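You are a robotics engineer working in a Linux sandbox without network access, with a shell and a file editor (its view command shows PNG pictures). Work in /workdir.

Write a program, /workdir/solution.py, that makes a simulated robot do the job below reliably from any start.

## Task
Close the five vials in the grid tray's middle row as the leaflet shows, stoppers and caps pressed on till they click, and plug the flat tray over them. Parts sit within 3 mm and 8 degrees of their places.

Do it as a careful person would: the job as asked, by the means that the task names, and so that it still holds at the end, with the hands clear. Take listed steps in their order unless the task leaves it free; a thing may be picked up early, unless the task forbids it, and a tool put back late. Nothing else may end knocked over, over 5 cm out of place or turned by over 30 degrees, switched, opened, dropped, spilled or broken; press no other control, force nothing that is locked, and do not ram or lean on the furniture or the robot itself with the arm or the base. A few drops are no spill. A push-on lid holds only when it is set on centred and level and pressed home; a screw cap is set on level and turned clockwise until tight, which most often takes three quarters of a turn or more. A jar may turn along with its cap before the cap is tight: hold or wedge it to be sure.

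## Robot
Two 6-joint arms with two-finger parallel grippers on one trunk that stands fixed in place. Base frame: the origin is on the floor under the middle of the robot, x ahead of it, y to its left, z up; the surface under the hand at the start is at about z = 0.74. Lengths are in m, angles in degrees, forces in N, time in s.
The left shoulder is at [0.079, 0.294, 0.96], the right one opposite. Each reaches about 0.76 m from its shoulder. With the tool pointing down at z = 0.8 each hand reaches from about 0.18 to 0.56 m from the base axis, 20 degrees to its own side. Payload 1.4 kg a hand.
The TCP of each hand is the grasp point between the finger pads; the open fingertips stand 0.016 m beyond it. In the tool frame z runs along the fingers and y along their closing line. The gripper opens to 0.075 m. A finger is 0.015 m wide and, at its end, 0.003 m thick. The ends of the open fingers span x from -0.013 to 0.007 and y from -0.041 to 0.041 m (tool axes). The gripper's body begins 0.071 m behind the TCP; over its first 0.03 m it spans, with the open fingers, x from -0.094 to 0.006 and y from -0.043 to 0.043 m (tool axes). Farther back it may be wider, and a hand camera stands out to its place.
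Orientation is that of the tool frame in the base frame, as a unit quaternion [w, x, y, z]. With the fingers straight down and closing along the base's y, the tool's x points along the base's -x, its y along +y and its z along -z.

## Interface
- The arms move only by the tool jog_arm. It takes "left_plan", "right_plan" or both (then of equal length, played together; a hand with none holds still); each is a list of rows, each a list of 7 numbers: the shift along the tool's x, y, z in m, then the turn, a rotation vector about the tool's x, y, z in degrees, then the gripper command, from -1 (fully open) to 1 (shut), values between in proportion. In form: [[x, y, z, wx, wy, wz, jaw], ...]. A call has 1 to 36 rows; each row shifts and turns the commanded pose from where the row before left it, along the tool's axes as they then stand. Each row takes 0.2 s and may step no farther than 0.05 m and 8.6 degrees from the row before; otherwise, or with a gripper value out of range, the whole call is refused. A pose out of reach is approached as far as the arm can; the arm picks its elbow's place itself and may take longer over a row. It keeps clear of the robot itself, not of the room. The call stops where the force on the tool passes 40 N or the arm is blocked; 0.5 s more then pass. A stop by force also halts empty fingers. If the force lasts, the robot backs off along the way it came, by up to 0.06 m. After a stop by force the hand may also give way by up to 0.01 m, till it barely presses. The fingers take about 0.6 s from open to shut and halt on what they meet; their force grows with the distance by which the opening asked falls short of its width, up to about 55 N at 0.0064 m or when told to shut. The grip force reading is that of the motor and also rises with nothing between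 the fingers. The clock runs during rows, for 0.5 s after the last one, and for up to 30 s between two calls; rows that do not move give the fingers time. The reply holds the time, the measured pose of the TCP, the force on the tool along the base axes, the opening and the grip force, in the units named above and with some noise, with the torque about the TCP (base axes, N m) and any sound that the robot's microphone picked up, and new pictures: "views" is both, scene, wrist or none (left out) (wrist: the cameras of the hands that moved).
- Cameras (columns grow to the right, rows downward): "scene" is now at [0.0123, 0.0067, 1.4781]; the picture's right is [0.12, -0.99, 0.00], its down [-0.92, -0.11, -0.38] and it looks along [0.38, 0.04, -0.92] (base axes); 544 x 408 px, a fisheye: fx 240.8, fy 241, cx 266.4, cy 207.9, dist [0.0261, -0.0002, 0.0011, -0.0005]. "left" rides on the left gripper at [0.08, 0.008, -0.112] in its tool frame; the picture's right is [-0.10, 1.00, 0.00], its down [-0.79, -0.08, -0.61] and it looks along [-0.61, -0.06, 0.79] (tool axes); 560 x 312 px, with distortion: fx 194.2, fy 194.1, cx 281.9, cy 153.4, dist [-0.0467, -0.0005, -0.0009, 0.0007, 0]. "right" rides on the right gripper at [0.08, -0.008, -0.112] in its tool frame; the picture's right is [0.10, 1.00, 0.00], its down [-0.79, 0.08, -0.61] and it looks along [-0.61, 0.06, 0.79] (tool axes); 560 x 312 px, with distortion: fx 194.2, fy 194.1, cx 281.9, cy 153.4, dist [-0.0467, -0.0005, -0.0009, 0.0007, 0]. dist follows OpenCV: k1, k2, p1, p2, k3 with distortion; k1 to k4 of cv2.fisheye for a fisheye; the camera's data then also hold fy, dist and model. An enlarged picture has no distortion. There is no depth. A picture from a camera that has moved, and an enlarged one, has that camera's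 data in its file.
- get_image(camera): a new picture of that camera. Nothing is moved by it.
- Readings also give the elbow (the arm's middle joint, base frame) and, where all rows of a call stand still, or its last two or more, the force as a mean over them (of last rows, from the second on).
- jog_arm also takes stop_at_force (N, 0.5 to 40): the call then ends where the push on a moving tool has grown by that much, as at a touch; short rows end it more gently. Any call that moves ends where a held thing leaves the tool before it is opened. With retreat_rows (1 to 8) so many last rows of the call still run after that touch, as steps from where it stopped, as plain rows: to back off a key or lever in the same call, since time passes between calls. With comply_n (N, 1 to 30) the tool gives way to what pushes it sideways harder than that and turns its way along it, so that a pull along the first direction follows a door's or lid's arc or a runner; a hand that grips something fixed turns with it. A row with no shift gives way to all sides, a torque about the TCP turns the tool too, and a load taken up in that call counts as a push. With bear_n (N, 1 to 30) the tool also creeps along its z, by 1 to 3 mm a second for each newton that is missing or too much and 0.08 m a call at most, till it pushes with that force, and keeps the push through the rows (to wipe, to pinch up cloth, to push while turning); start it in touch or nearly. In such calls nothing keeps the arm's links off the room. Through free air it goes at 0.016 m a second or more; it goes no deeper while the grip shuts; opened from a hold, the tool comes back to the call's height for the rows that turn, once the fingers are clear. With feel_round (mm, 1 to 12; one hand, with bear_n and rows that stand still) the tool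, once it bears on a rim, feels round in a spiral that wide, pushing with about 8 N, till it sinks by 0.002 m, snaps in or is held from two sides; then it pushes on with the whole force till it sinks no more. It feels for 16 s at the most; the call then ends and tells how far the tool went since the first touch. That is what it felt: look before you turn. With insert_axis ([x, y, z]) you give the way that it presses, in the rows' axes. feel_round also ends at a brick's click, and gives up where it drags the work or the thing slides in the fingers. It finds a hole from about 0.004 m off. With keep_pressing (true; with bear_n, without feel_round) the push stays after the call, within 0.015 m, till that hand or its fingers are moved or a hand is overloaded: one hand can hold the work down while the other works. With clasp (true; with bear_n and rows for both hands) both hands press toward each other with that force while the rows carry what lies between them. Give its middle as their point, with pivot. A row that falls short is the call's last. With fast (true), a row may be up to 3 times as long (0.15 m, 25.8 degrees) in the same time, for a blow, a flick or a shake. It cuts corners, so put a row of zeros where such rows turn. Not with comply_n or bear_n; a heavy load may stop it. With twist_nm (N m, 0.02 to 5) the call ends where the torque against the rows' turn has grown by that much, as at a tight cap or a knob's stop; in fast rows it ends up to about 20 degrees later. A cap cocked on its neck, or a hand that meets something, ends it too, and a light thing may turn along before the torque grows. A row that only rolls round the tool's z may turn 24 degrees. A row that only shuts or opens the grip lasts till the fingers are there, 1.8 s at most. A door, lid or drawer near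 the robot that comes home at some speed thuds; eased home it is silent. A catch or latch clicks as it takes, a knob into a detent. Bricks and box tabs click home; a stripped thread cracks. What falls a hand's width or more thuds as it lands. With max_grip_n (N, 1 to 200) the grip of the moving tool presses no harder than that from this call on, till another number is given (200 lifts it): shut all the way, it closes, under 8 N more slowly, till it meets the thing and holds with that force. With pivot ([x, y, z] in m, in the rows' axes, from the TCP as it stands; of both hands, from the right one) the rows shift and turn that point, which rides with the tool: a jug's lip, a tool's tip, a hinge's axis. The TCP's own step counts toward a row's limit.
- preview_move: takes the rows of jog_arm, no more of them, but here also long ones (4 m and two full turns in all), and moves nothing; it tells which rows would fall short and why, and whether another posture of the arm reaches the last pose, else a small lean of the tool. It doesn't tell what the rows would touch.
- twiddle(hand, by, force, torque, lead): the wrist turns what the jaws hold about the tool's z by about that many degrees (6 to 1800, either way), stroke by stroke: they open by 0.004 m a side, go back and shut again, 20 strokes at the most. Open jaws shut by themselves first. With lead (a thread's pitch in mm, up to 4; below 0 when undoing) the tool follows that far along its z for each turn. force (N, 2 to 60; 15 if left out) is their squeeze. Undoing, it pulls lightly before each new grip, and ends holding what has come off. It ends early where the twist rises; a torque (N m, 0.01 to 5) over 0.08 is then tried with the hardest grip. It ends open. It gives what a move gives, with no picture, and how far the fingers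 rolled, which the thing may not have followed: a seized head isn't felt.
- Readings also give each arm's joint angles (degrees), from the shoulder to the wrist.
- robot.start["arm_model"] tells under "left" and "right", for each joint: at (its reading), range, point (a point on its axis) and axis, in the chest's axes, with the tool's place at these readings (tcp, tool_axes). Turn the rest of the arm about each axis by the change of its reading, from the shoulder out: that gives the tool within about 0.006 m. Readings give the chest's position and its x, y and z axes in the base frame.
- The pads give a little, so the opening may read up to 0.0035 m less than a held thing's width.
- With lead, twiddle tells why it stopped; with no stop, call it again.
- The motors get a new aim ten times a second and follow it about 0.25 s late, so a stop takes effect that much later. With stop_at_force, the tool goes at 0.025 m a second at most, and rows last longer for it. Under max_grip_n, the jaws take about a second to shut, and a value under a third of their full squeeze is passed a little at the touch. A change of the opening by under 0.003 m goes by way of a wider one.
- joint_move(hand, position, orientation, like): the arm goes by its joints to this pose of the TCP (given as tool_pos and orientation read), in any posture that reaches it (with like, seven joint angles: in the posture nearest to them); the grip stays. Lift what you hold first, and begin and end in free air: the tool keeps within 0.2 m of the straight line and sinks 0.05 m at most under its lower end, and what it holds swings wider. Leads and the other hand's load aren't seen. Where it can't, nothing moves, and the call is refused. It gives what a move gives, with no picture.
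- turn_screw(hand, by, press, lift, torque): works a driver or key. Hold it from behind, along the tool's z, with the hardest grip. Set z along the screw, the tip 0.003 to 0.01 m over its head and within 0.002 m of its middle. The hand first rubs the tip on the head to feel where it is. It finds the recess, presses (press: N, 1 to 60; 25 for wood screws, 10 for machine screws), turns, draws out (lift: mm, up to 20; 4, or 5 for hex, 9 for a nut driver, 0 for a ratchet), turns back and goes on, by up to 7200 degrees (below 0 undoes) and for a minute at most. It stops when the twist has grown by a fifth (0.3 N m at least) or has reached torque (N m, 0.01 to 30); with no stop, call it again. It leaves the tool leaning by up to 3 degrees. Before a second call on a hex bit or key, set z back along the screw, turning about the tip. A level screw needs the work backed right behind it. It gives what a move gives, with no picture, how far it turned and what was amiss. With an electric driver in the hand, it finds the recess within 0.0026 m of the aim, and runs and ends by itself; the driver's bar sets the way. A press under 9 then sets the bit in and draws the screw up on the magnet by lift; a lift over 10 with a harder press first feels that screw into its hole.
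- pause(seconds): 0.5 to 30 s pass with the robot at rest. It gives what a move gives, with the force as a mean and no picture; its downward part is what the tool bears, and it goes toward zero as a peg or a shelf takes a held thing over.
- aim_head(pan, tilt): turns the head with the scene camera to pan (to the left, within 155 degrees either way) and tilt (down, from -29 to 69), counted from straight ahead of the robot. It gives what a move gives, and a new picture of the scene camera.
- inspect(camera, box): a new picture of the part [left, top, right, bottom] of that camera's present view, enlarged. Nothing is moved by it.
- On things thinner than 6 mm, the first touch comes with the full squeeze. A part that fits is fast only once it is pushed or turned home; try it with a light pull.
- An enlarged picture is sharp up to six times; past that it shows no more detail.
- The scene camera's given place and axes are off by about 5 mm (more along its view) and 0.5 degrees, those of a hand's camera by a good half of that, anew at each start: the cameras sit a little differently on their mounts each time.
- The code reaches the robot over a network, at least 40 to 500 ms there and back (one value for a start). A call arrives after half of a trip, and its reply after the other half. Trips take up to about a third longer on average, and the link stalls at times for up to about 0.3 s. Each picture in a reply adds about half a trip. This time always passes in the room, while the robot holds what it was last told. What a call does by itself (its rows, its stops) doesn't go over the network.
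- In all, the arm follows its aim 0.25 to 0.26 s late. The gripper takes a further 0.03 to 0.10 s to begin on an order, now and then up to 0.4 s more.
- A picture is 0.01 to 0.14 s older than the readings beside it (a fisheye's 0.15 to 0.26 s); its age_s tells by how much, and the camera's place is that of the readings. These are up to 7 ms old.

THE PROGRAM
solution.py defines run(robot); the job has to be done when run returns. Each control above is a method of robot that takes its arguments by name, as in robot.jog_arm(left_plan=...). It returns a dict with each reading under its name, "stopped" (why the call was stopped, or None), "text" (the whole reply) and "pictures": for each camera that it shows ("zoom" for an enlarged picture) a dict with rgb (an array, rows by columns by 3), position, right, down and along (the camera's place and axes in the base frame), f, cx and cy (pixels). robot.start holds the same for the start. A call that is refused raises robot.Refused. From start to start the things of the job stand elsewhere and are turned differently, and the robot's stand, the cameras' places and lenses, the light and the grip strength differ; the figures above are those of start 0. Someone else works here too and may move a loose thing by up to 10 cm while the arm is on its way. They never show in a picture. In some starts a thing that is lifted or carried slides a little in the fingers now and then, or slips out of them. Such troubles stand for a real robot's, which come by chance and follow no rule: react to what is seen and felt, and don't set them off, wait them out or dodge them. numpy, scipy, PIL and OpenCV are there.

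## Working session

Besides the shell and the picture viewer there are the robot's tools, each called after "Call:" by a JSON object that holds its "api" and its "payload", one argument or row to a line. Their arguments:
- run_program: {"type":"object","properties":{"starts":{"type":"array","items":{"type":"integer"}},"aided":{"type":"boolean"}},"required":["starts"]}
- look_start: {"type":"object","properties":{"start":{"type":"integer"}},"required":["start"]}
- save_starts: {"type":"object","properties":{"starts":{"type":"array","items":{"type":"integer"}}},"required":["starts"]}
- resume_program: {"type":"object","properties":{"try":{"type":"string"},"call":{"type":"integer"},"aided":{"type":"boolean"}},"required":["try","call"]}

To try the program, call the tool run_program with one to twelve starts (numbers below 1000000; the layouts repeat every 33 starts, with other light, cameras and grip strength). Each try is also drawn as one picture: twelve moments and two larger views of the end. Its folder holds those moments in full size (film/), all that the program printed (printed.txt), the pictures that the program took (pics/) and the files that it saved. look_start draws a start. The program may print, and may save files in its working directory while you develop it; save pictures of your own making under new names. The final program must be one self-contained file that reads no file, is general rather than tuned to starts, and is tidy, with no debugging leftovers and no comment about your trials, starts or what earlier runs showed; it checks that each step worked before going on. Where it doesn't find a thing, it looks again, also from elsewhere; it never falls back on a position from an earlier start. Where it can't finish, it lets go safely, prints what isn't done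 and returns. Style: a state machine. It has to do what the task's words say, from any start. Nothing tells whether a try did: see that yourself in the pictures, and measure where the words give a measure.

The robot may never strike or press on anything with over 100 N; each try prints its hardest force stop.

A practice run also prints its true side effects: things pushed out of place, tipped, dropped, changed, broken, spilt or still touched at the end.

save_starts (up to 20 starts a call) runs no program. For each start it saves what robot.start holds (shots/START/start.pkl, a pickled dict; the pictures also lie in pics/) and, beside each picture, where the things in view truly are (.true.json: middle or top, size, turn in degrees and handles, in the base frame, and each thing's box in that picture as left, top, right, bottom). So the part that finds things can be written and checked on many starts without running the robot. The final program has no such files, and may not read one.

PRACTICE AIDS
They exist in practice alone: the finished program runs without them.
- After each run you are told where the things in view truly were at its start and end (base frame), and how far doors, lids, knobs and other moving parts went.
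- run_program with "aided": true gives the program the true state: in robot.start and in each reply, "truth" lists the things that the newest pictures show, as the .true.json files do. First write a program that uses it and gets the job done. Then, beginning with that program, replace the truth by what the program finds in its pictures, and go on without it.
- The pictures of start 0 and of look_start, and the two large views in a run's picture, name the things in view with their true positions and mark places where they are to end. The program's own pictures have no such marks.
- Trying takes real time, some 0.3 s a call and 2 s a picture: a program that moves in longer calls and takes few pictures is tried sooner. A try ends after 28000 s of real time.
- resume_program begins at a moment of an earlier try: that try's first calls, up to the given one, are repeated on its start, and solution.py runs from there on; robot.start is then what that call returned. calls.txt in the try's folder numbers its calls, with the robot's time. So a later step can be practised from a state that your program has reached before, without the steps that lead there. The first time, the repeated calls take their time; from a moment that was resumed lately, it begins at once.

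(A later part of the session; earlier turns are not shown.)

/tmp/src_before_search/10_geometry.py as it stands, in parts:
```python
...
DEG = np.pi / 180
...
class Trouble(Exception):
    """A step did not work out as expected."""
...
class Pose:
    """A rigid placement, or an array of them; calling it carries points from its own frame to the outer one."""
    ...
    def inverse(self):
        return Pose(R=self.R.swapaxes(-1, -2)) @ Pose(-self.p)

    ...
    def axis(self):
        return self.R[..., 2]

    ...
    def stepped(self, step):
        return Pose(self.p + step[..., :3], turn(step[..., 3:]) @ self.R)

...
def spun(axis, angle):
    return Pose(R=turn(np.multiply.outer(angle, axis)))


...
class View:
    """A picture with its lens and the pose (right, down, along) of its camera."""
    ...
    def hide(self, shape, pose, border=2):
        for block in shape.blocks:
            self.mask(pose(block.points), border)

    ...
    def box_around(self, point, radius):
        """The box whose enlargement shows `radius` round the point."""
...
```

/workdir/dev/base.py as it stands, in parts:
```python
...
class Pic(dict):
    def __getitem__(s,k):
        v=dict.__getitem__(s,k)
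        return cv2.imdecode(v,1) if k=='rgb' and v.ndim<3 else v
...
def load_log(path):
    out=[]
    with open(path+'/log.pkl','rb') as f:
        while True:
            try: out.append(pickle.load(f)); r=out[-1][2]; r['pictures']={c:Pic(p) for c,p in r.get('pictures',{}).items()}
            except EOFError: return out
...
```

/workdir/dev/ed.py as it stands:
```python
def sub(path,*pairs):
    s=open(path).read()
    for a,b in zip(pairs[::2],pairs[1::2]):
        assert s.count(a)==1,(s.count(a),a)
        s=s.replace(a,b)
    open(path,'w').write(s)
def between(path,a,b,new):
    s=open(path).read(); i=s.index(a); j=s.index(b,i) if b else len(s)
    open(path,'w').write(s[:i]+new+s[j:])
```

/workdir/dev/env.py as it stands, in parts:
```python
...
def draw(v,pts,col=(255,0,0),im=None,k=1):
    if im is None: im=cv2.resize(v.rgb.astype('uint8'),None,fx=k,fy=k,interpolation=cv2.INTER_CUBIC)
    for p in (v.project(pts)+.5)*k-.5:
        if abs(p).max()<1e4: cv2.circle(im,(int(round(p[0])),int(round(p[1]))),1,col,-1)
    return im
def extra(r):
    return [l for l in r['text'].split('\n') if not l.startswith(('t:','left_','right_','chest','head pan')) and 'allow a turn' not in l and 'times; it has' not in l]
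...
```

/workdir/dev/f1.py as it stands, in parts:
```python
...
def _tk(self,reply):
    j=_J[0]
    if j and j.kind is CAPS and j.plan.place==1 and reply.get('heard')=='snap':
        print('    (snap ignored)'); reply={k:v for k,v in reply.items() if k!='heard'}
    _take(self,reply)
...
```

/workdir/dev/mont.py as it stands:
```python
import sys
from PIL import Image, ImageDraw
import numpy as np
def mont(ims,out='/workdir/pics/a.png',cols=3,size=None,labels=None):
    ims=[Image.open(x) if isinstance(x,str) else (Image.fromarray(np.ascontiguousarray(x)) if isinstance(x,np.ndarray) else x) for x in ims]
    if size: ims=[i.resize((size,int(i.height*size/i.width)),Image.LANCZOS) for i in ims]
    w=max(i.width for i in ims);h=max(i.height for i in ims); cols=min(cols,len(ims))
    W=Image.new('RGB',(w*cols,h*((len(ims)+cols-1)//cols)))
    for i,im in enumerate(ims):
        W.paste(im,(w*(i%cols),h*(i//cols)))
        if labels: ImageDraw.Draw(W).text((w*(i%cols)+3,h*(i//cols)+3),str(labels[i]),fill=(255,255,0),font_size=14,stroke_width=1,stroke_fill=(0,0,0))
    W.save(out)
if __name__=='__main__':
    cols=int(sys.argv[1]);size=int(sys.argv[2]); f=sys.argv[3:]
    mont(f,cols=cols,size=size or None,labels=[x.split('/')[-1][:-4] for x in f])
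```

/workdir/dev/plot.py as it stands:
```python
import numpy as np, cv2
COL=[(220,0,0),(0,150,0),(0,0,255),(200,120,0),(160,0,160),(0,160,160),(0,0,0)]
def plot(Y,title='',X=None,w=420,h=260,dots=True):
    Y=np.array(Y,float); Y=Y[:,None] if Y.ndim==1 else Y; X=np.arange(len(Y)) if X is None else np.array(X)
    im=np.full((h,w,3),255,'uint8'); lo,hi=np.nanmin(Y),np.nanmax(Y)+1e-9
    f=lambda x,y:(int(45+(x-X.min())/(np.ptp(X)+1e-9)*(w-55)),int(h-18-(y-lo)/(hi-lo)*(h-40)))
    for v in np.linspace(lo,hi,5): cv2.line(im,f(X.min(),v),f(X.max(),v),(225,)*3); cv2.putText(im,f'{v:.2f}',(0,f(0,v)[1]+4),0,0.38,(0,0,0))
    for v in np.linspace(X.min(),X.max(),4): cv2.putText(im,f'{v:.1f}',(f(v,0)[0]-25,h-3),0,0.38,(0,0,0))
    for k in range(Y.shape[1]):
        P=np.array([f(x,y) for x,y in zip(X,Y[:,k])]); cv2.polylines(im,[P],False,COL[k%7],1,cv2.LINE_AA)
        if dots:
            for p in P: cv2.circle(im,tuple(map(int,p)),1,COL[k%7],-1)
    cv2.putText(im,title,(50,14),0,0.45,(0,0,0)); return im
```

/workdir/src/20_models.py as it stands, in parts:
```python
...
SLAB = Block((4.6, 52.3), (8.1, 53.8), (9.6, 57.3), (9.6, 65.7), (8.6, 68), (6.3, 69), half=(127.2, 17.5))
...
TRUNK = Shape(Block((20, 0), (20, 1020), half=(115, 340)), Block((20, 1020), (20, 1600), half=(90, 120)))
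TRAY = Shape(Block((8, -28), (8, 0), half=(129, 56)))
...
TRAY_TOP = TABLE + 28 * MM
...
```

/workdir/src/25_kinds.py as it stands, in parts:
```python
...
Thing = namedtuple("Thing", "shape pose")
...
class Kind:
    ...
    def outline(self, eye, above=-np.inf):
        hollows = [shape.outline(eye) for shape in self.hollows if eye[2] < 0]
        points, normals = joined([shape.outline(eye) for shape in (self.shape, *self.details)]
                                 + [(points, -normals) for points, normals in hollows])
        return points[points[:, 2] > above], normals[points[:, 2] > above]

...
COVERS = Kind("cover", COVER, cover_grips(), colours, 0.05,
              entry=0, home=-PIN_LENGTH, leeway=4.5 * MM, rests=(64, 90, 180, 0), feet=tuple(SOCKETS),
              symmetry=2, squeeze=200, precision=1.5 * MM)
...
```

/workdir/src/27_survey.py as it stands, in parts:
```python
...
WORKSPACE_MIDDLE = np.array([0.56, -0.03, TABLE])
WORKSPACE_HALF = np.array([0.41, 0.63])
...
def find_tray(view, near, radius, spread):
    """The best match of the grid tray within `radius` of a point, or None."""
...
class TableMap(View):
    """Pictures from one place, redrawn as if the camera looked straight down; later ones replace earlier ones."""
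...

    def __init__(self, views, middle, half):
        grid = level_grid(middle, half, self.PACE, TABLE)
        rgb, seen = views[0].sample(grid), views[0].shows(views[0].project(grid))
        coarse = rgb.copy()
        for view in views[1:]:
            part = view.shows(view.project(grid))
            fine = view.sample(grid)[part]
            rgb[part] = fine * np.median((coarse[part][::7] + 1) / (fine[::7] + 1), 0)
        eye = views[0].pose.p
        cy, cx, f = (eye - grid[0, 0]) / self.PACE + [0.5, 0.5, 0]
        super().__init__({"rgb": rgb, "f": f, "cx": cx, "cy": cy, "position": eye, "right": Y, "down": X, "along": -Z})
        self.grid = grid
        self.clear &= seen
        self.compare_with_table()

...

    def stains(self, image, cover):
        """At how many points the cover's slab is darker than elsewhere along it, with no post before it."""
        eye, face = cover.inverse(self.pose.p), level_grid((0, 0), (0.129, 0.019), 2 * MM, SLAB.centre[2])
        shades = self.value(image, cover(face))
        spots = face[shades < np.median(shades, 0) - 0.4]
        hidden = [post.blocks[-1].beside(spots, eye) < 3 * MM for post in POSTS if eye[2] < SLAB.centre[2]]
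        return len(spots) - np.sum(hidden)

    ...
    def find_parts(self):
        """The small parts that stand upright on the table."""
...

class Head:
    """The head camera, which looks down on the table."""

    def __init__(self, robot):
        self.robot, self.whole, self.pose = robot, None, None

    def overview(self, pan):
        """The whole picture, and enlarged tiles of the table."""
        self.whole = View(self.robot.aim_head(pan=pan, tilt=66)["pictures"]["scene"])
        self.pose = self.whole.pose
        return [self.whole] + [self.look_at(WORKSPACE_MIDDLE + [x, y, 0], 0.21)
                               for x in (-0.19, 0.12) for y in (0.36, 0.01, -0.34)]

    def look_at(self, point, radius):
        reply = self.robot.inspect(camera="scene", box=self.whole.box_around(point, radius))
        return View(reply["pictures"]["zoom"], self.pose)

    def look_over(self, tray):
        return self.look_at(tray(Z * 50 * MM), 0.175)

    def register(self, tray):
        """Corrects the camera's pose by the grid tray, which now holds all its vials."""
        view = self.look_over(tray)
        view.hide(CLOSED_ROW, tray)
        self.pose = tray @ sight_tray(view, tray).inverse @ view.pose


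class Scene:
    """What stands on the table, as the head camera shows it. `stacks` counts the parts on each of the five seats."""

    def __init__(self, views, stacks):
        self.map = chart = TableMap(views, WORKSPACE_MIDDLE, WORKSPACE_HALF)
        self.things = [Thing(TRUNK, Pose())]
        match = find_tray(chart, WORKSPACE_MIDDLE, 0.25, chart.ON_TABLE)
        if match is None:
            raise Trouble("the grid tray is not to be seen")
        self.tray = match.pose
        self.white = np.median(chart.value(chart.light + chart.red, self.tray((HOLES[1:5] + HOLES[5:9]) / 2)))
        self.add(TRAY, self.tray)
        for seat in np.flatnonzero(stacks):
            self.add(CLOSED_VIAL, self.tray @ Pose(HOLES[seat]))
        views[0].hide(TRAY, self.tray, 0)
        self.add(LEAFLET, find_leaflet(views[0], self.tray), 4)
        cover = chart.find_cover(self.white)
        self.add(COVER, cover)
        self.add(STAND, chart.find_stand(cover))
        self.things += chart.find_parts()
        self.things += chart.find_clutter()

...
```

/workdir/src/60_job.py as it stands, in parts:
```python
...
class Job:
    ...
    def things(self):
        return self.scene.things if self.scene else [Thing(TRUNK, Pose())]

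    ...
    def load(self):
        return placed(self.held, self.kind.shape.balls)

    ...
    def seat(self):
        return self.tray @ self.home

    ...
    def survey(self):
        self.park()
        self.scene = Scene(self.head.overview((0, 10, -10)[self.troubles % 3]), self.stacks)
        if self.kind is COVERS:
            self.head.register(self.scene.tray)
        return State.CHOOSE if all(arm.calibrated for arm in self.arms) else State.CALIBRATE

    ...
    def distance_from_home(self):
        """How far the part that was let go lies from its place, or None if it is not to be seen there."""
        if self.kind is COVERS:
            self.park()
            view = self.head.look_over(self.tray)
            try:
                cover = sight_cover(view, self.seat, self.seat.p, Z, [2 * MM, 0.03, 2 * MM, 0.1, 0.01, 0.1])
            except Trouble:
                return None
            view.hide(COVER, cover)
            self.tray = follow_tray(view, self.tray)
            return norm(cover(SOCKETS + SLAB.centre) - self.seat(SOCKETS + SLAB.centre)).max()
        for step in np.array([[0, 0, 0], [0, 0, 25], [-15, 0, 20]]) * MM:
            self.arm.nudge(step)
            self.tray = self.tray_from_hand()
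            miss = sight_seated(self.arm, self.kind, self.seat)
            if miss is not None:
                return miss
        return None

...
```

View /workdir/pics/a.png

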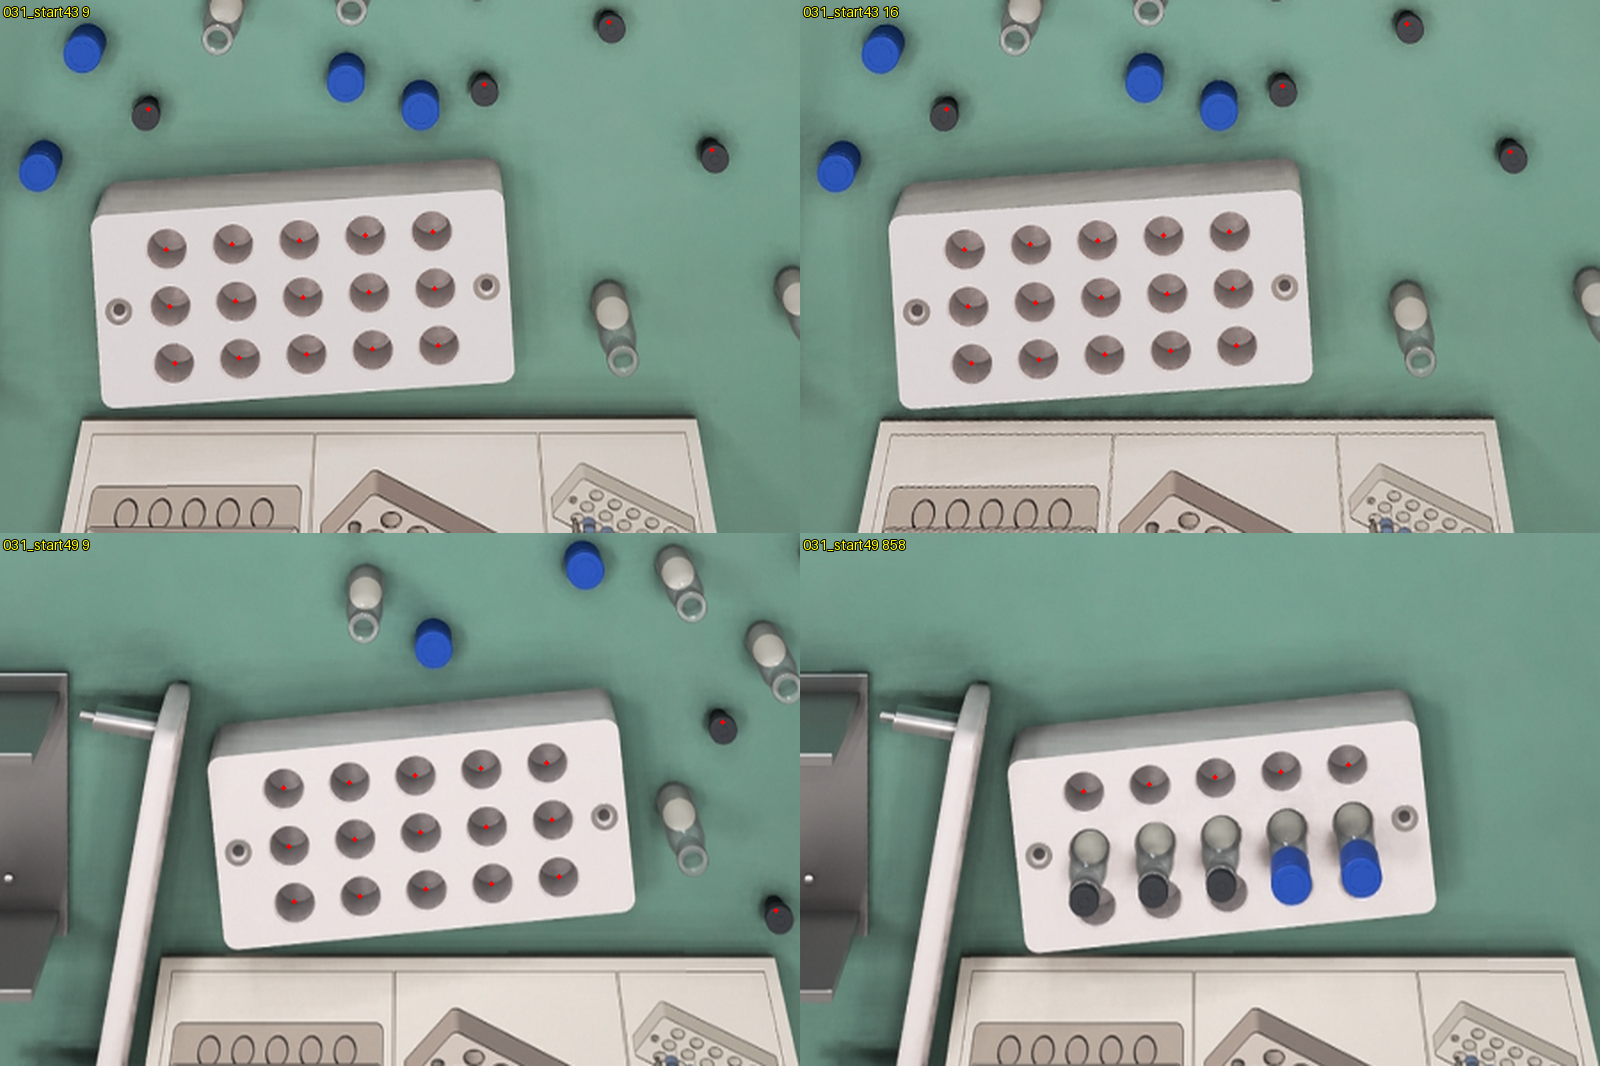

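```bash
cd /workdir/dev && export OMP_NUM_THREADS=1 OPENBLAS_NUM_THREADS=1 && cat > t46.py <<'EOF'
"""cache first + cover surveys of runs"""
from env import *
import pickle
os.makedirs('cache',exist_ok=True)
for run in sorted(os.path.basename(r) for p in sys.argv[1:] for r in glob.glob('runs/'+p+'_start*')):
    L=load_log('runs/'+run); out=[]
    for i,(n,k,r) in enumerate(L):
        if n=='aim_head' and i+6<len(L) and L[i+6][0]=='inspect':
            T={}
            for j in range(i,i+7):
                for t in L[j][2].get('truth') or []: T[(t['name'],tuple(np.round(t['centre'],2)))]=t
            out.append((i,[{k:dict.__getitem__(p,k) for k in p} for j in range(i,i+7) for p in L[j][2]['pictures'].values()],list(T.values())))
    pickle.dump(out,open(f'cache/{run}.pkl','wb'))
EOF
time python3 t46.py 024 029 031; ls ../cache | wc -l; du -sh ../cache
cat > sv.py <<'EOF'
from env import *
import pickle
from base import Pic
def surveys(run):
    for n,pics,truth in pickle.load(open(f'cache/{run}.pkl','rb')): yield n,[View(Pic(p)) for p in pics],truth
def runs(*pats): return sorted(os.path.basename(r)[:-4] for p in pats for r in glob.glob('cache/'+p+('' if 'start' in p else '_start*')+'.pkl'))
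def rigid_miss(a,b):
    a,b=a[:,0]+1j*a[:,1],b[:,0]+1j*b[:,1]; f=((b-b.mean())*np.conj(a-a.mean())).sum(); f/=abs(f)
    return abs((a-a.mean())*f-(b-b.mean()))
EOF
cat > t47.py <<'EOF'
from sv import *
for run in runs(*sys.argv[1:]):
    n,views,truth=next(surveys(run)); T=np.array([t['centre'] for t in truth if t['name'].endswith(('vial','stopper','vial cap'))])
    tt=[t['centre'] for t in truth if 'grid' in t['name']][0]
    P0=views[0].pose; out=[]
    for mode,spread in enumerate([TableMap.ON_TABLE,[0.03,0.03,0.03,1e-3,1e-3,.2],[0.03,0.03,0.03,.015,.015,.2]]):
        for v in views: v.pose=P0
        chart=TableMap(views,WORKSPACE_MIDDLE,WORKSPACE_HALF)
        if mode:
            m=find_tray(chart,WORKSPACE_MIDDLE,.25,np.array(spread)); seen=m.pose
            pose=P0.stepped(np.r_[0*X,np.cross(seen.axis,Z)]); pose+=pose.axis*(TRAY_TOP-(pose@P0.inverse@seen).p[2])/pose.axis[2]
            for v in views: v.pose=pose
            chart=TableMap(views,WORKSPACE_MIDDLE,WORKSPACE_HALF)
            out.append('| dz %.1f tilt %.2f %.2f sh %.2f'%((seen.p[2]-TRAY_TOP)*1e3,*(seen.axis[:2]/DEG),m.share))
        m=find_tray(chart,WORKSPACE_MIDDLE,.25,chart.ON_TABLE)
        chart.hide(TRAY,m.pose if m else spun(Z,np.pi/2)+[tt[0]+.008,tt[1],TRAY_TOP],8)
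        A=np.array([t.pose.p for t in chart.find_parts()]); D=cdist(A[:,:2],T[:,:2]); ok=D.min(1)<.025
        r=rigid_miss(A[ok],T[D.argmin(1)][ok]); out.append('sh %.2f n %d off %.1f rms %.1f'%(m.share if m else 0,ok.sum(),D.min(1)[ok].mean()*1e3,np.sqrt((r**2).mean())*1e3))
    print(run,*out,flush=True)
EOF
time python3 t47.py 031
```

```text
33
535M	../cache
031_start1 sh 0.79 n 14 off 4.9 rms 1.4 | dz 7.0 tilt 0.00 0.00 sh 1.00 sh 1.00 n 14 off 5.9 rms 0.8 | dz 7.4 tilt 0.18 0.04 sh 1.00 sh 1.00 n 14 off 3.5 rms 0.7
031_start33 sh 0.74 n 15 off 4.3 rms 2.7 | dz 10.0 tilt 0.00 0.00 sh 1.00 sh 1.00 n 15 off 4.3 rms 1.1 | dz 10.0 tilt 0.00 0.14 sh 1.00 sh 1.00 n 15 off 5.4 rms 0.9
031_start34 sh 0.85 n 14 off 5.8 rms 2.0 | dz -6.0 tilt 0.01 -0.00 sh 1.00 sh 1.00 n 14 off 4.2 rms 0.8 | dz -5.1 tilt 0.37 -0.15 sh 1.00 sh 1.00 n 14 off 3.4 rms 0.6
031_start36 sh 0.99 n 14 off 7.5 rms 1.8 | dz -3.7 tilt -0.01 0.00 sh 0.99 sh 0.99 n 14 off 6.7 rms 1.0 | dz -3.9 tilt -0.19 0.16 sh 1.00 sh 1.00 n 14 off 4.7 rms 0.8
031_start38 sh 0.92 n 14 off 4.0 rms 0.7 | dz 2.8 tilt -0.00 -0.00 sh 1.00 sh 1.00 n 14 off 3.7 rms 1.0 | dz 2.5 tilt -0.13 -0.06 sh 1.00 sh 1.00 n 14 off 1.7 rms 0.9
031_start40 sh 0.72 n 15 off 6.9 rms 2.5 | dz -8.2 tilt 0.00 0.00 sh 1.00 sh 1.00 n 15 off 6.1 rms 0.7 | dz -7.8 tilt 0.14 0.14 sh 1.00 sh 1.00 n 15 off 4.0 rms 0.6
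031_start41 sh 1.00 n 14 off 3.7 rms 1.7 | dz -3.9 tilt -0.00 -0.00 sh 1.00 sh 1.00 n 14 off 2.5 rms 0.8 | dz -4.2 tilt -0.11 -0.06 sh 1.00 sh 1.00 n 14 off 4.4 rms 0.7
031_start42 sh 0.66 n 14 off 9.6 rms 2.1 | dz 11.5 tilt -0.01 0.00 sh 1.00 sh 1.00 n 14 off 8.1 rms 1.0 | dz 10.5 tilt -0.39 0.08 sh 1.00 sh 1.00 n 14 off 2.6 rms 0.8
031_start43 sh 0.00 n 14 off 6.2 rms 4.6 | dz 16.9 tilt -0.01 0.01 sh 0.98 sh 0.99 n 14 off 1.6 rms 0.7 | dz 16.3 tilt -0.16 0.20 sh 1.00 sh 1.00 n 14 off 2.2 rms 0.5
031_start46 sh 0.97 n 14 off 5.0 rms 0.5 | dz 3.5 tilt 0.00 -0.00 sh 1.00 sh 1.00 n 14 off 4.1 rms 0.7 | dz 3.5 tilt 0.04 -0.07 sh 1.00 sh 1.00 n 14 off 3.3 rms 0.8
031_start47 sh 0.92 n 14 off 6.4 rms 0.5 | dz 2.2 tilt -0.01 -0.00 sh 0.97 sh 0.98 n 14 off 5.9 rms 0.7 | dz 1.7 tilt -0.26 -0.11 sh 1.00 sh 1.00 n 14 off 2.8 rms 0.7
031_start49 sh 0.00 n 15 off 8.8 rms 3.5 | dz 15.5 tilt -0.01 -0.00 sh 0.93 sh 0.94 n 15 off 4.4 rms 0.9 | dz 15.1 tilt -0.24 -0.06 sh 1.00 sh 1.00 n 15 off 1.4 rms 0.7
real	0m7.832s
user	0m5.747s
sys	0m1.248s

real	0m50.013s
user	0m51.027s
sys	0m0.735s
```

```bash
cd /workdir/dev && export OMP_NUM_THREADS=1 OPENBLAS_NUM_THREADS=1 && python3 - <<'EOF'
from ed import *
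between('../src/27_survey.py','class Head:','class Scene:','''class Head:
    """The head camera, which looks down on the table."""

    def __init__(self, robot):
        self.robot, self.whole, self.mount = robot, None, None

    def overview(self, pan):
        """The whole picture, and enlarged tiles of the table."""
        self.whole = View(self.robot.aim_head(pan=pan, tilt=66)["pictures"]["scene"])
        views = [self.whole] + [self.look_at(WORKSPACE_MIDDLE + [x, y, 0], 0.21)
                                for x in (-0.19, 0.12) for y in (0.36, 0.01, -0.34)]
        if self.mount is None:
            self.mount = self.find_mount(views)
        for view in views:
            view.pose = view.pose @ self.mount
        return views

    @staticmethod
    def find_mount(views):
        """How far the camera is off its given pose, seeing that the grid tray lies flat on the table."""
        tray, given = TableMap(views).find_tray([0.03, 0.03, 0.03, 0.015, 0.015, 0.2]), views[0].pose
        level = given.stepped(np.r_[0 * X, np.cross(tray.axis, Z)])
        return given.inverse @ level @ Pose(Z * (TRAY_TOP - level(given.inverse(tray.p))[2]) / level.axis[2])

    def look_at(self, point, radius):
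        reply = self.robot.inspect(camera="scene", box=self.whole.box_around(point, radius))
        return View(reply["pictures"]["zoom"], self.whole.pose)


''')
sub('../src/27_survey.py','def __init__(self, views, middle, half):','def __init__(self, views, middle=WORKSPACE_MIDDLE, half=WORKSPACE_HALF):',
'''        self.map = chart = TableMap(views, WORKSPACE_MIDDLE, WORKSPACE_HALF)
        self.things = [Thing(TRUNK, Pose())]
        match = find_tray(chart, WORKSPACE_MIDDLE, 0.25, chart.ON_TABLE)
        if match is None:
            raise Trouble("the grid tray is not to be seen")
        self.tray = match.pose
''','''        self.map = chart = TableMap(views)
        self.things = [Thing(TRUNK, Pose())]
        self.tray = chart.find_tray(chart.ON_TABLE)
''',
'''    def stains(self, image, cover):''','''    def find_tray(self, spread):
        match = find_tray(self, WORKSPACE_MIDDLE, 0.25, spread)
        if match is None:
            raise Trouble("the grid tray is not to be seen")
        return match.pose

    def stains(self, image, cover):''')
sub('../src/60_job.py','''        if self.kind is COVERS:
            self.head.register(self.scene.tray)
''','','view = self.head.look_over(self.tray)','view = self.head.look_at(self.seat(SLAB.centre), 0.175)')
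EOF
cat >> sv.py <<'EOF'
def levelled(run):
    mount=None
    for n,views,truth in surveys(run):
        if mount is None: mount=Head.find_mount(views)
        for v in views: v.pose=views[-1].pose@mount if v is not views[-1] else views[0].pose
        yield n,views,truth
def name(shape): return next((n for n,v in globals().items() if v is shape),'clutter')
EOF
cat t11.py | head -50; grep -n "cover" ../runs/031_start41/printed.txt | head -20;  grep -n -A3 "SURVEY cover" ../runs/031_start41/printed.txt | head; grep -A4 "CHOOSE cover" ../runs/024_start8/printed.txt | head
```

```text
"""offline planner: t11.py s|c|cu RUNS  (s: all small parts from the first survey; c: the cover; u: put upside down)"""
from env import *
import time,pickle
from multiprocessing import Pool
class R: pass
def surveys(L):
    return [[View(L[i][2]['pictures']['scene'])]+[View(r['pictures']['zoom']) for n,k,r in L[i+1:i+7]] for i in range(len(L)) if L[i][0]=='aim_head' and L[i+1][0]=='inspect' and i<20]
def gname(g): return {165:'rim',540:'width'}[round(g.widths*1e4)]
def one(run):
    L=load_log('runs/'+run.split('/')[-1]); R.start=L[0][2]; o=[]
    S=Scene(surveys(L)[0],np.zeros(5)); A=[Arm(R,h) for h in ('left','right')]
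    o.append(f'{run.split("/")[-1]} tray {S.tray.p[:2]*1e3}')
    for kind in SMALL_PARTS:
        seats=list(range(5)); out=[]; t0=time.time(); n=0
        while seats and 's' in sys.argv[1] and n<4:
            p=Planner(S,kind,seats,A,0,n).fetch(S.loose(kind))
            out.append(f'{p.arm.side[0]}{p.place}:{p.cost:.1f}/{180-p.grip.poses.tilt/DEG:.0f}')
            S.things=S.without(p.part.p)
            if p.place==ON_TABLE: S.things.append(Thing(kind.shape,p.target)); n+=1
            else:
                seats.remove(p.place); n=0
                if kind is VIALS: S.things.append(Thing(CLOSED_VIAL,S.tray@Pose(HOLES[p.place])))
        S.things=[t for t in S.things if t.shape is not kind.shape]
        if out: o.append(' '.join(['   ',kind.name,*out,str(round(time.time()-t0,1))]))
    if 'c' in sys.argv[1]:
        S.things=[t for t in S.things if t.shape is not CLOSED_VIAL]+[Thing(CLOSED_VIAL,S.tray@Pose(h)) for h in HOLES[:5]]; p=NO_PLAN
        for i in range(4):
            t0=time.time(); P=Planner(S,COVERS,[2],A,0,i)
            try: p=P.take_over(p.arm,p.grip) if p.place==IN_THE_AIR else P.fetch(S.loose(COVERS))
            except Trouble: o.append('    NONE'); break
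            S.things=S.without(p.part.p); a=p.arm; a.read=a.reading(a.model.solve(p.part@p.grip.poses+Z*.02))
            try: route=len(find_route(a,p.target@p.grip.poses+Z*.05*(p.place!=IN_THE_AIR),S.things,np.r_[hand_balls(p.grip.widths),placed(p.grip.poses.inverse,COVER.balls)],.022))
            except Trouble as t: route=t
            q=lambda t:' '.join(str(int(x)) for x in p.arm.model.solve(t@p.grip.poses)/DEG)
            o.append(f'    {p.arm.side[0]} {p.cost:.1f} {p.part.tilt/DEG:.0f}->{p.target.tilt/DEG:.0f} {p.place} {gname(p.grip)} {p.grip.poses(Z*.012)[0]*1e3:.0f} [{q(p.part)}] [{q(p.target)}] {time.time()-t0:.0f}s {route}')
            if p.place==2: break
            if p.place==ON_TABLE: S.things+=[Thing(COVER,p.target)]
            a.read=a.reading(a.model.solve(p.target@p.grip.poses))
    return '\n'.join(o)
if __name__=='__main__':
    with Pool(2) as P:
        for r in P.imap(one,sys.argv[2:]): print(r,flush=True)
393:#983 t=1177 SURVEY cover [3 3 3 3 3]
396:#993 t=1186 CHOOSE cover [3 3 3 3 3]
397:choose: no way is found to move the cover
398:#993 t=1186 RECOVER cover [3 3 3 3 3]
399:#993 t=1186 SURVEY cover [3 3 3 3 3]
402:#1001 t=1186 CHOOSE cover [3 3 3 3 3]
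403:choose: no way is found to move the cover
404:#1001 t=1186 RECOVER cover [3 3 3 3 3]
405:#1001 t=1186 SURVEY cover [3 3 3 3 3]
408:#1009 t=1186 CHOOSE cover [3 3 3 3 3]
409:choose: no way is found to move the cover
410:#1009 t=1186 RECOVER cover [3 3 3 3 3]
411:#1009 t=1186 SURVEY cover [3 3 3 3 3]
414:#1017 t=1186 CHOOSE cover [3 3 3 3 3]
415:choose: no way is found to move the cover
416:#1017 t=1186 RECOVER cover [3 3 3 3 3]
417:#1017 t=1186 SURVEY cover [3 3 3 3 3]
420:#1025 t=1186 CHOOSE cover [3 3 3 3 3]
421:#1025 t=1186 SEARCH cover [3 3 3 3 3]
422:search: the hands' cameras find no cover
393:#983 t=1177 SURVEY cover [3 3 3 3 3]
394-    #993 tray [ 3.7  0.6 -4. ] [ 0.1 -0.3  0.1] tilt 0.4 0.99 155
395-   seen [0, 0, 0, 1] tray [603.7  69.5 768. ] 90.2
396-#993 t=1186 CHOOSE cover [3 3 3 3 3]
--
399:#993 t=1186 SURVEY cover [3 3 3 3 3]
400-    #1001 tray [ 3.6  0.5 -4.2] [ 0.1 -0.4  0.1] tilt 0.4 1.0 156
401-   seen [0, 0, 0, 1] tray [604.   69.5 768. ] 90.2
402-#1001 t=1186 CHOOSE cover [3 3 3 3 3]
--
#998 t=1144 CHOOSE cover [3 3 3 3 3]
   plan right seat air cost 19.2 part [681.9 -99.6 809.7] tilt 180 slant 145 [-51.1  -0.   48.8] [ 21.  68. -37.  26. -11.  14.] [38. 19. 31. -7. 35. 34.]
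#998 t=1144 PICK cover [3 3 3 3 3]
    #1001 cover [-1.   2.3 -2.6] [ 0.7 -0.1  0.2] tilt 179.6 0.92 205 [ 3.9  7.  -1.4] 180 0.2
#1011 t=1200 HAND_OVER cover [3 3 3 3 3]
```

```bash
cd /workdir && sed -n '/#9[0-9][0-9] t=.* CHOOSE cover/,$p' runs/031_start33/printed.txt | cut -c1-220 | head -60
```

```text
(no output)
```

```bash
cd /workdir && sed -n '/ CHOOSE cover/,$p' runs/031_start33/printed.txt | cut -c1-200 | head -5; sed -n '/^#9[6-9][0-9] /,/^#10[4-9]/p' runs/031_start33/printed.txt | cut -c1-200 | head -50
```

```text
#1169 t=1524 CHOOSE cover [3 3 3 3 3]
   plan right seat air cost 6.5 part [ 609.7 -366.3  811.4] tilt 179 slant 165 [-48.2  -0.   48.5] [ -8.  60. -26.  41.   3. -11.] [ 16.  41.  31. -72.  60. -93.]
#1169 t=1524 PICK cover [3 3 3 3 3]
    #1171 cover [-1.2  5.2 -2.9] [ 0.5  1.  -0.2] tilt 179.4 0.94 210 [-2.5  4.2 -0. ] 180 0.1
#1182 t=1558 HAND_OVER cover [3 3 3 3 3]
#961 t=1244 CHECK cap [3 2 3 2 3]
    #963 tray [1.1 0.1 2.4] [-0.2 -0.2  0.1] tilt 0.2 0.76 198
    #964 seated [0.3 0.1 0. ] [ 0.2  0.1 -0. ] tilt 0.2 0.99 148
#964 t=1245 SURVEY cap [3 2 3 3 3]
   seen [0, 0, 1, 1] tray [510.6 -32.1 768. ] 88.5
#973 t=1256 CHOOSE cap [3 2 3 3 3]
   plan right seat 1 cost 0.5 part [304.9 -73.8 740. ] tilt 0 slant 25 [-4.9  0.  20.7] [ 48.  27.  37.  12. -21.  52.] [ 23.  51. -20.  45.  21. -56.]
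#973 t=1256 PICK cap [3 2 3 3 3]
pick: the right arm stopped short (out of reach)
#975 t=1270 RECOVER cap [3 2 3 3 3]
#977 t=1273 SURVEY cap [3 2 3 3 3]
   seen [0, 0, 1, 1] tray [511.3 -32.9 768. ] 88.5
#985 t=1279 CHOOSE cap [3 2 3 3 3]
   plan right seat 1 cost 0.6 part [305.  -75.1 740. ] tilt 0 slant 25 [-4.9  0.  20.7] [ 47.  27.  38.  12. -21.  51.] [ 23.  51. -20.  45.  21. -56.]
#985 t=1279 PICK cap [3 2 3 3 3]
pick: the right arm stopped short (out of reach)
#987 t=1293 RECOVER cap [3 2 3 3 3]
#989 t=1296 SURVEY cap [3 2 3 3 3]
   seen [0, 0, 1, 1] tray [511.2 -30.6 768. ] 88.5
#997 t=1303 CHOOSE cap [3 2 3 3 3]
   plan right seat 1 cost 1.1 part [305.  -72.6 740. ] tilt 0 slant 30 [-6.   0.  20.6] [ 51.  30.  32.  24. -30.  77.] [ 21.  48. -15.  39.  25. -56.]
#997 t=1303 PICK cap [3 2 3 3 3]
pick: the right arm stopped short (out of reach)
#998 t=1315 RECOVER cap [3 2 3 3 3]
#1000 t=1318 SURVEY cap [3 2 3 3 3]
   seen [0, 0, 1, 1] tray [510.5 -32.1 768. ] 88.5
#1008 t=1324 CHOOSE cap [3 2 3 3 3]
   plan right seat 1 cost 1.3 part [304.9 -73.8 740. ] tilt 0 slant 35 [-6.3  0.  20.3] [ 54.  31.  33.  23. -35.  79.] [ 19.  55. -26.  55.  35. -81.]
#1008 t=1324 PICK cap [3 2 3 3 3]
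pick: the right arm stopped short (out of reach)
#1009 t=1334 RECOVER cap [3 2 3 3 3]
#1011 t=1337 SURVEY cap [3 2 3 3 3]
   seen [0, 0, 1, 1] tray [511. -33. 768.] 88.5
#1019 t=1344 CHOOSE cap [3 2 3 3 3]
#1019 t=1344 SEARCH cap [3 2 3 3 3]
    #1022 any [ 6.3 -4.1 12.2] [ 62.6 -79.3 -78.8] tilt 90.3 0.99 141
   plan right seat 1 cost 7.7 part [311.4 -75.6 754.3] tilt 90 slant 65 [-9.9  0.  16.5] [  64.   36.   34.   25.  -27. -107.] [ 39.  40.  26. -30. -44.  24.]
#1022 t=1356 PICK cap [3 2 3 3 3]
    #1024 any [-0.8  4.  -0.9] [0.2 0.8 1.6] tilt 89.6 0.69 167
    #1029 resting [ 1.2 -1.  -0.1] [ 0.   0.1 -0.2] tilt 89.5 0.68 165
#1036 t=1388 CARRY cap [3 2 3 3 3]
    #1039 held [-0.1  0.1  1.2] [-0.7 -3.6  0.1] tilt 4.0 0.85 165
    #1040 tray [ 0.5 -0.3 -0.6] [ 0.1  0.2 -0.4] tilt 0.2 0.8 213
#1040 t=1400 ALIGN cap [3 2 3 3 3]
```

```bash
cd /workdir/dev && export OMP_NUM_THREADS=1 OPENBLAS_NUM_THREADS=1 && cat > t48.py <<'EOF'
"""t48.py RUN:n ... : levelled survey drawn"""
from sv import *
ims=[];lab=[]
for a in sys.argv[1:]:
    run,m=a.split(':')
    n,views,truth=[s for s in levelled(run) if s[0]<=int(m)][-1]
    S=Scene(views,np.ones(5)*(n>400)); v=S.map; im=v.rgb.clip(0,255).astype('uint8')
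    for sh,p in S.things[1:]: draw(v,p(sh.outline(p.inverse(v.pose.p))[0])[::3],(255,0,0) if name(sh)!='clutter' else (255,255,0),im)
    ims.append(im[::-1,::-1][40:600,150:1000]); lab.append(a)
mont(ims,cols=2,size=850,labels=lab)
EOF
python3 t48.py 031_start41:993 031_start33:975
```

```text
(no output)
```

View /workdir/pics/a.png

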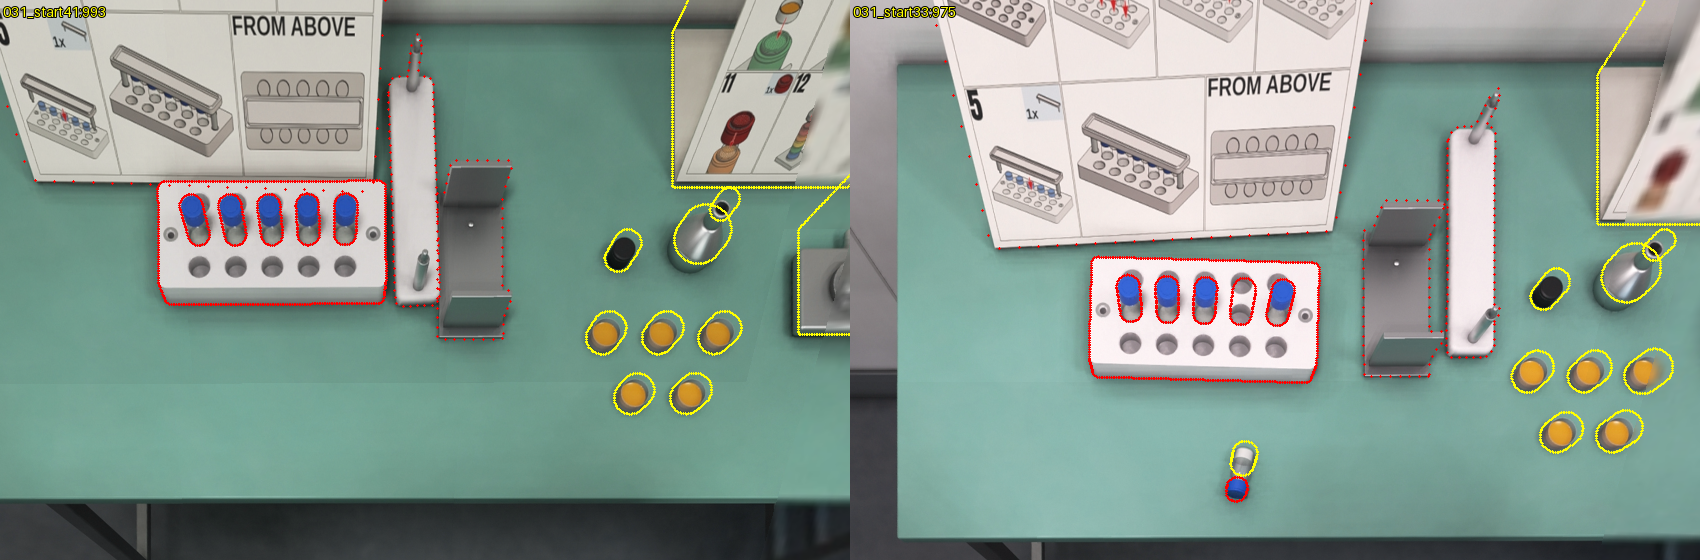

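```bash
cd /workdir && for r in runs/031_start*; do echo $r $(grep -E "TUG|snap ignored|pop" $r/printed.txt | sed 's/t=.*TUG.*/TUG/; s/(snap ignored)/ign/; s/lower.*pop.*/lowerpop/' | tr '\n' ' '); done; sed -n '/snap ignored/,/SET_DOWN/p' runs/031_start33/printed.txt | cut -c1-260 | head -40; cd dev; python3 - <<'EOF'
from env import *
L=load_log('runs/031_start33')
for n in (975,998): print(extra(L[n][2])[:-1] if 0 else [l[:400] for l in extra(L[n][2]) if 'truth' not in l], len(L[n][1]['right_plan']), L[n][2]['right_tool_pos'],L[n][2]['right_joint angles'])
EOF
```

```text
runs/031_start1 ign #782 TUG
runs/031_start33 ign #814 TUG #1067 TUG
runs/031_start34 ign #882 TUG
runs/031_start36 #1076 TUG ign #1452 TUG
runs/031_start38 ign #757 TUG
runs/031_start40 ign #861 TUG
runs/031_start41 ign #889 TUG
runs/031_start42 ign #858 TUG
runs/031_start43
runs/031_start46 ign #865 TUG
runs/031_start47 ign #743 TUG
runs/031_start49 ign #998 TUG
    (snap ignored)
    lower P(0.6 0.6 -1.4|6) P(-0.7 -0.1 -2.0|10) P(-0.5 0.3 -2.7|13) P(-0.1 0.8 -3.6|17) turn 0.8 w 24.6
#814 t=1055 TUG cap [3 2 2 2 3]
    #820 held [0.9 4.  1.4] [23.  -4.5 -0.4] tilt 23.6 0.91 79
    #821 tray [  1.8 -12.5   1.3] [-0.3 -0.3 -0.3] tilt 0.4 0.59 147
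#823 t=1063 ALIGN cap [3 2 2 2 3]
    #825 held [0.2 1.1 0.3] [10.3 -1.9  0.3] tilt 13.2 1.0 87
    #826 tray [-2.3 -1.2 -0.3] [-0.3  0.6 -0. ] tilt 0.6 0.6 130
align: the cap has turned in the fingers
#826 t=1067 RECOVER cap [3 2 2 2 3]
#828 t=1070 SURVEY cap [3 2 2 2 3]
   seen [0, 0, 2, 1] tray [511.1 -33.  768. ] 88.5
#836 t=1078 CHOOSE cap [3 2 2 2 3]
   plan right seat table cost 3.4 part [509.9 -77.  793.7] tilt 0 slant 9 [ 1.8  0.1 21.8] [ 18.  57. -30.  62.   9.  96.] [33. 46.  5. 46.  6. 40.]
#836 t=1078 SET_DOWN cap [3 2 2 2 3]
["right hand out of reach, approached as far as the arm can: row 3 (row 3: the arm would meet the robot's body; short by 0.008 m and 0.0 degrees)"] 7 [0.3039, -0.0721, 0.7922] [47.4, 21.8, 0.0, 124.6, 20.2, 110.3, 51.5]
["right hand out of reach, approached as far as the arm can: row 29 (row 29: the arm would meet the robot's body; short by 0.007 m and 0.0 degrees)"] 34 [0.2997, -0.0708, 0.8022] [51.3, 23.7, 0.0, 119.2, 32.9, 119.1, 76.2]
```

```bash
cd /workdir/dev && export OMP_NUM_THREADS=1 OPENBLAS_NUM_THREADS=1 && cat tl.py t37.py; sed -n '/^#7[6-9][0-9] .*CARRY/,/TUG/p' ../runs/031_start33/printed.txt | cut -c1-330 | tail -22; python3 tl.py 031_start33 800 826 'grid tray' | cut -c1-200
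```

```text
"""tl.py RUN a b [name]: calls with openings, forces and the truth of a thing"""
from env import *
L=load_log('runs/'+sys.argv[1]); nm=sys.argv[4] if len(sys.argv)>4 else 'cover tray'
for i in range(int(sys.argv[2]),int(sys.argv[3])+1):
    n,k,r=L[i]; t=[x for x in (r.get('truth') or []) if x['name'].endswith(nm)]
    s=next((h for h in ('left','right') if h+'_plan' in k),None)
    o=[i,n,k.get('camera','')]
    if s: o+=[s,len(k[s+'_plan']),'t %.0f'%r['t'],np.array(r[s+'_tool_pos'])*1e3,'w %.1f'%(r[s+'_gripper_width']*1e3),'g %.0f'%r[s+'_gripper_force'],np.array(r[s+'_ft_force']),r.get('heard',''),r['stopped'] or '']
    print(*o,*[(np.round(np.array(x['centre'])*1e3).tolist(),x.get('tilt'),x['yaw']) for x in t[:1]])
"""t37.py RUN a b x y : calls with the truth of small parts near x,y (mm)"""
from env import *
L=load_log('runs/'+sys.argv[1]); xy=np.array([float(sys.argv[4]),float(sys.argv[5])])
for i in range(int(sys.argv[2]),int(sys.argv[3])+1):
    n,k,r=L[i]; t=[x for x in (r.get('truth') or []) if norm(np.array(x['centre'][:2])*1e3-xy)<25]
    s=next((h for h in ('left','right') if h+'_plan' in k),None)
    o=[i,n,k.get('camera','')]
    if s: o+=[s,len(k[s+'_plan']),'t %.1f'%r['t'],np.array(r[s+'_tool_pos'])*1e3,'w %.1f'%(r[s+'_gripper_width']*1e3),np.array(r[s+'_ft_force']),r['stopped'] or '']
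    print(*o,r.get('heard',''),extra(r) if not s else '',*[(x['name'][-4:],np.round(np.array(x['centre'])*1e3,1).tolist()) for x in t])
#785 t=1025 CARRY cap [3 2 2 2 3]
    #788 held [ 0.1  0.4 -0.2] [-0.3  0.1  0. ] tilt 1.0 1.0 94
    #789 tray [-1.1  1.2  0.4] [0.1 0.1 0.4] tilt 0.1 0.76 198
#789 t=1034 ALIGN cap [3 2 2 2 3]
    #791 held [ 0.   0.1 -0.1] [ 1.5 -0.2 -0.1] tilt 1.4 0.96 90
    #792 tray [ 0.  -0.1  0. ] [ 0.1 -0.1 -0.1] tilt 0.2 0.78 197
    #797 held [ 0.   0.1 -0.1] [ 0.2  0.  -0. ] tilt 0.8 1.0 94
    #798 tray [ 0.6 -0.9 -0. ] [-0.  -0.  -0.1] tilt 0.2 0.75 189
#798 t=1042 INSERT cap [3 2 2 2 3]
    lower (1.0 0.9 15.4|2) (0.3 0.9 13.6|3) (0.5 0.8 11.7|3) (-0.2 0.4 9.0|2) (-0.2 -0.2 7.4|2) (0.2 -0.1 4.9|2) (0.4 -0.7 3.9|3) (0.3 -0.3 1.5|2) (-0.1 -0.3 -0.3|5) (0.5 -0.8 -0.8|8) turn 0.5 w 24.6
    #809 held [-0.1 -0.2  0.2] [-1.4  0.3  0.1] tilt 0.7 1.0 94
    #810 tray [ -1.3 -44.4  -0.7] [-0.1  0.1 -0.1] tilt 0.1 0.69 147
    (snap ignored)
    lower P(0.6 0.6 -1.4|6) P(-0.7 -0.1 -2.0|10) P(-0.5 0.3 -2.7|13) P(-0.1 0.8 -3.6|17) turn 0.8 w 24.6
#814 t=1055 TUG cap [3 2 2 2 3]
800 jog_arm  right 1 t 1044 [512.4 -71.8 828.2] w 24.6 g 26 [-1.4 -0.6  2.9]   ([512.0, -25.0, 754.0], 0, -92.0)
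801 jog_arm  right 1 t 1045 [512.5 -71.7 826.3] w 24.6 g 26 [-0.2 -0.8  3.3]   ([512.0, -25.0, 754.0], 0, -92.0)
802 jog_arm  right 1 t 1046 [512.8 -72.4 823.6] w 24.6 g 26 [-3.  -1.8  2.3]   ([512.0, -25.0, 754.0], 0, -92.0)
803 jog_arm  right 1 t 1046 [513.3 -72.4 822. ] w 24.6 g 26 [-1.4  0.6  2.2]   ([512.0, -25.0, 754.0], 0, -92.0)
804 jog_arm  right 1 t 1047 [513.3 -72.  819.5] w 24.6 g 26 [-3.7 -1.8  1.7]   ([512.0, -25.0, 754.0], 0, -92.0)
805 jog_arm  right 1 t 1048 [513.9 -71.9 818.5] w 24.6 g 26 [-1.1  0.4  2.7]   ([512.0, -25.0, 754.0], 0, -92.0)
806 jog_arm  right 1 t 1049 [513.5 -71.9 816. ] w 24.6 g 26 [-0.1 -0.1  1.9]   ([512.0, -25.0, 754.0], 0, -92.0)
807 jog_arm  right 1 t 1050 [513.4 -72.3 814.2] w 24.6 g 26 [6.6 2.4 5.4]   ([512.0, -25.0, 754.0], 0, -92.0)
808 jog_arm  right 1 t 1051 [513.9 -71.8 813.7] w 24.6 g 26 [5.5 3.4 8.2]   ([512.0, -25.0, 754.0], 0, -92.0)
809 inspect right ([512.0, -25.0, 754.0], 0, -92.0)
810 get_image right ([512.0, -25.0, 754.0], 0, -92.0)
811 jog_arm  right 1 t 1052 [513.7 -71.4 812.2] w 24.6 g 25 [-7.4 -3.7  6.5] snap  ([512.0, -25.0, 754.0], 0, -92.0)
812 jog_arm  right 1 t 1053 [514.2 -72.9 811.6] w 24.6 g 26 [-6.6 -3.   9.9]   ([512.0, -25.0, 754.0], 0, -92.0)
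813 jog_arm  right 1 t 1054 [513.9 -72.6 810.9] w 24.6 g 26 [-4.4 -2.1 13. ]   ([512.0, -25.0, 754.0], 0, -92.0)
814 jog_arm  right 1 t 1055 [513.5 -72.1 810. ] w 24.6 g 26 [-6.1 -3.  16.7]   ([512.0, -25.0, 754.0], 0, -92.0)
815 jog_arm  right 2 t 1056 [514.2 -71.2 812.3] w 24.6 g 26 [6.  1.2 7.3]   ([512.0, -25.0, 754.0], 0, -92.0)
816 jog_arm  right 7 t 1058 [512.4 -98.  819.3] w 24.6 g 26 [ 5.   3.3 -2. ]   ([512.0, -34.0, 754.0], 0, -92.0)
817 jog_arm  right 4 t 1059 [ 511.5 -112.5  828.9] w 24.6 g 26 [ 3.6  3.  -1.1]   ([512.0, -34.0, 754.0], 0, -92.0)
818 jog_arm  right 2 t 1060 [ 511.1 -115.7  830. ] w 24.6 g 26 [ 8.2  3.4 -0.5]   ([512.0, -34.0, 754.0], 0, -92.0)
819 jog_arm  right 2 t 1062 [ 511.3 -116.2  830.3] w 24.6 g 26 [-0.6  1.2 -2.3]   ([512.0, -34.0, 754.0], 0, -92.0)
820 inspect right ([512.0, -34.0, 754.0], 0, -92.0)
821 get_image right ([512.0, -34.0, 754.0], 0, -92.0)
822 get_image right ([512.0, -34.0, 754.0], 0, -92.0)
823 jog_arm  right 1 t 1063 [ 510.8 -115.7  829.8] w 24.6 g 26 [2.3 2.  0.8]   ([512.0, -34.0, 754.0], 0, -92.0)
824 jog_arm  right 14 t 1067 [ 520.2 -116.6  835.2] w 24.6 g 26 [-9.  -3.2  0.6]   ([512.0, -35.0, 754.0], 0, -92.0)
825 inspect right ([512.0, -35.0, 754.0], 0, -92.0)
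826 get_image right ([512.0, -35.0, 754.0], 0, -92.0)
```

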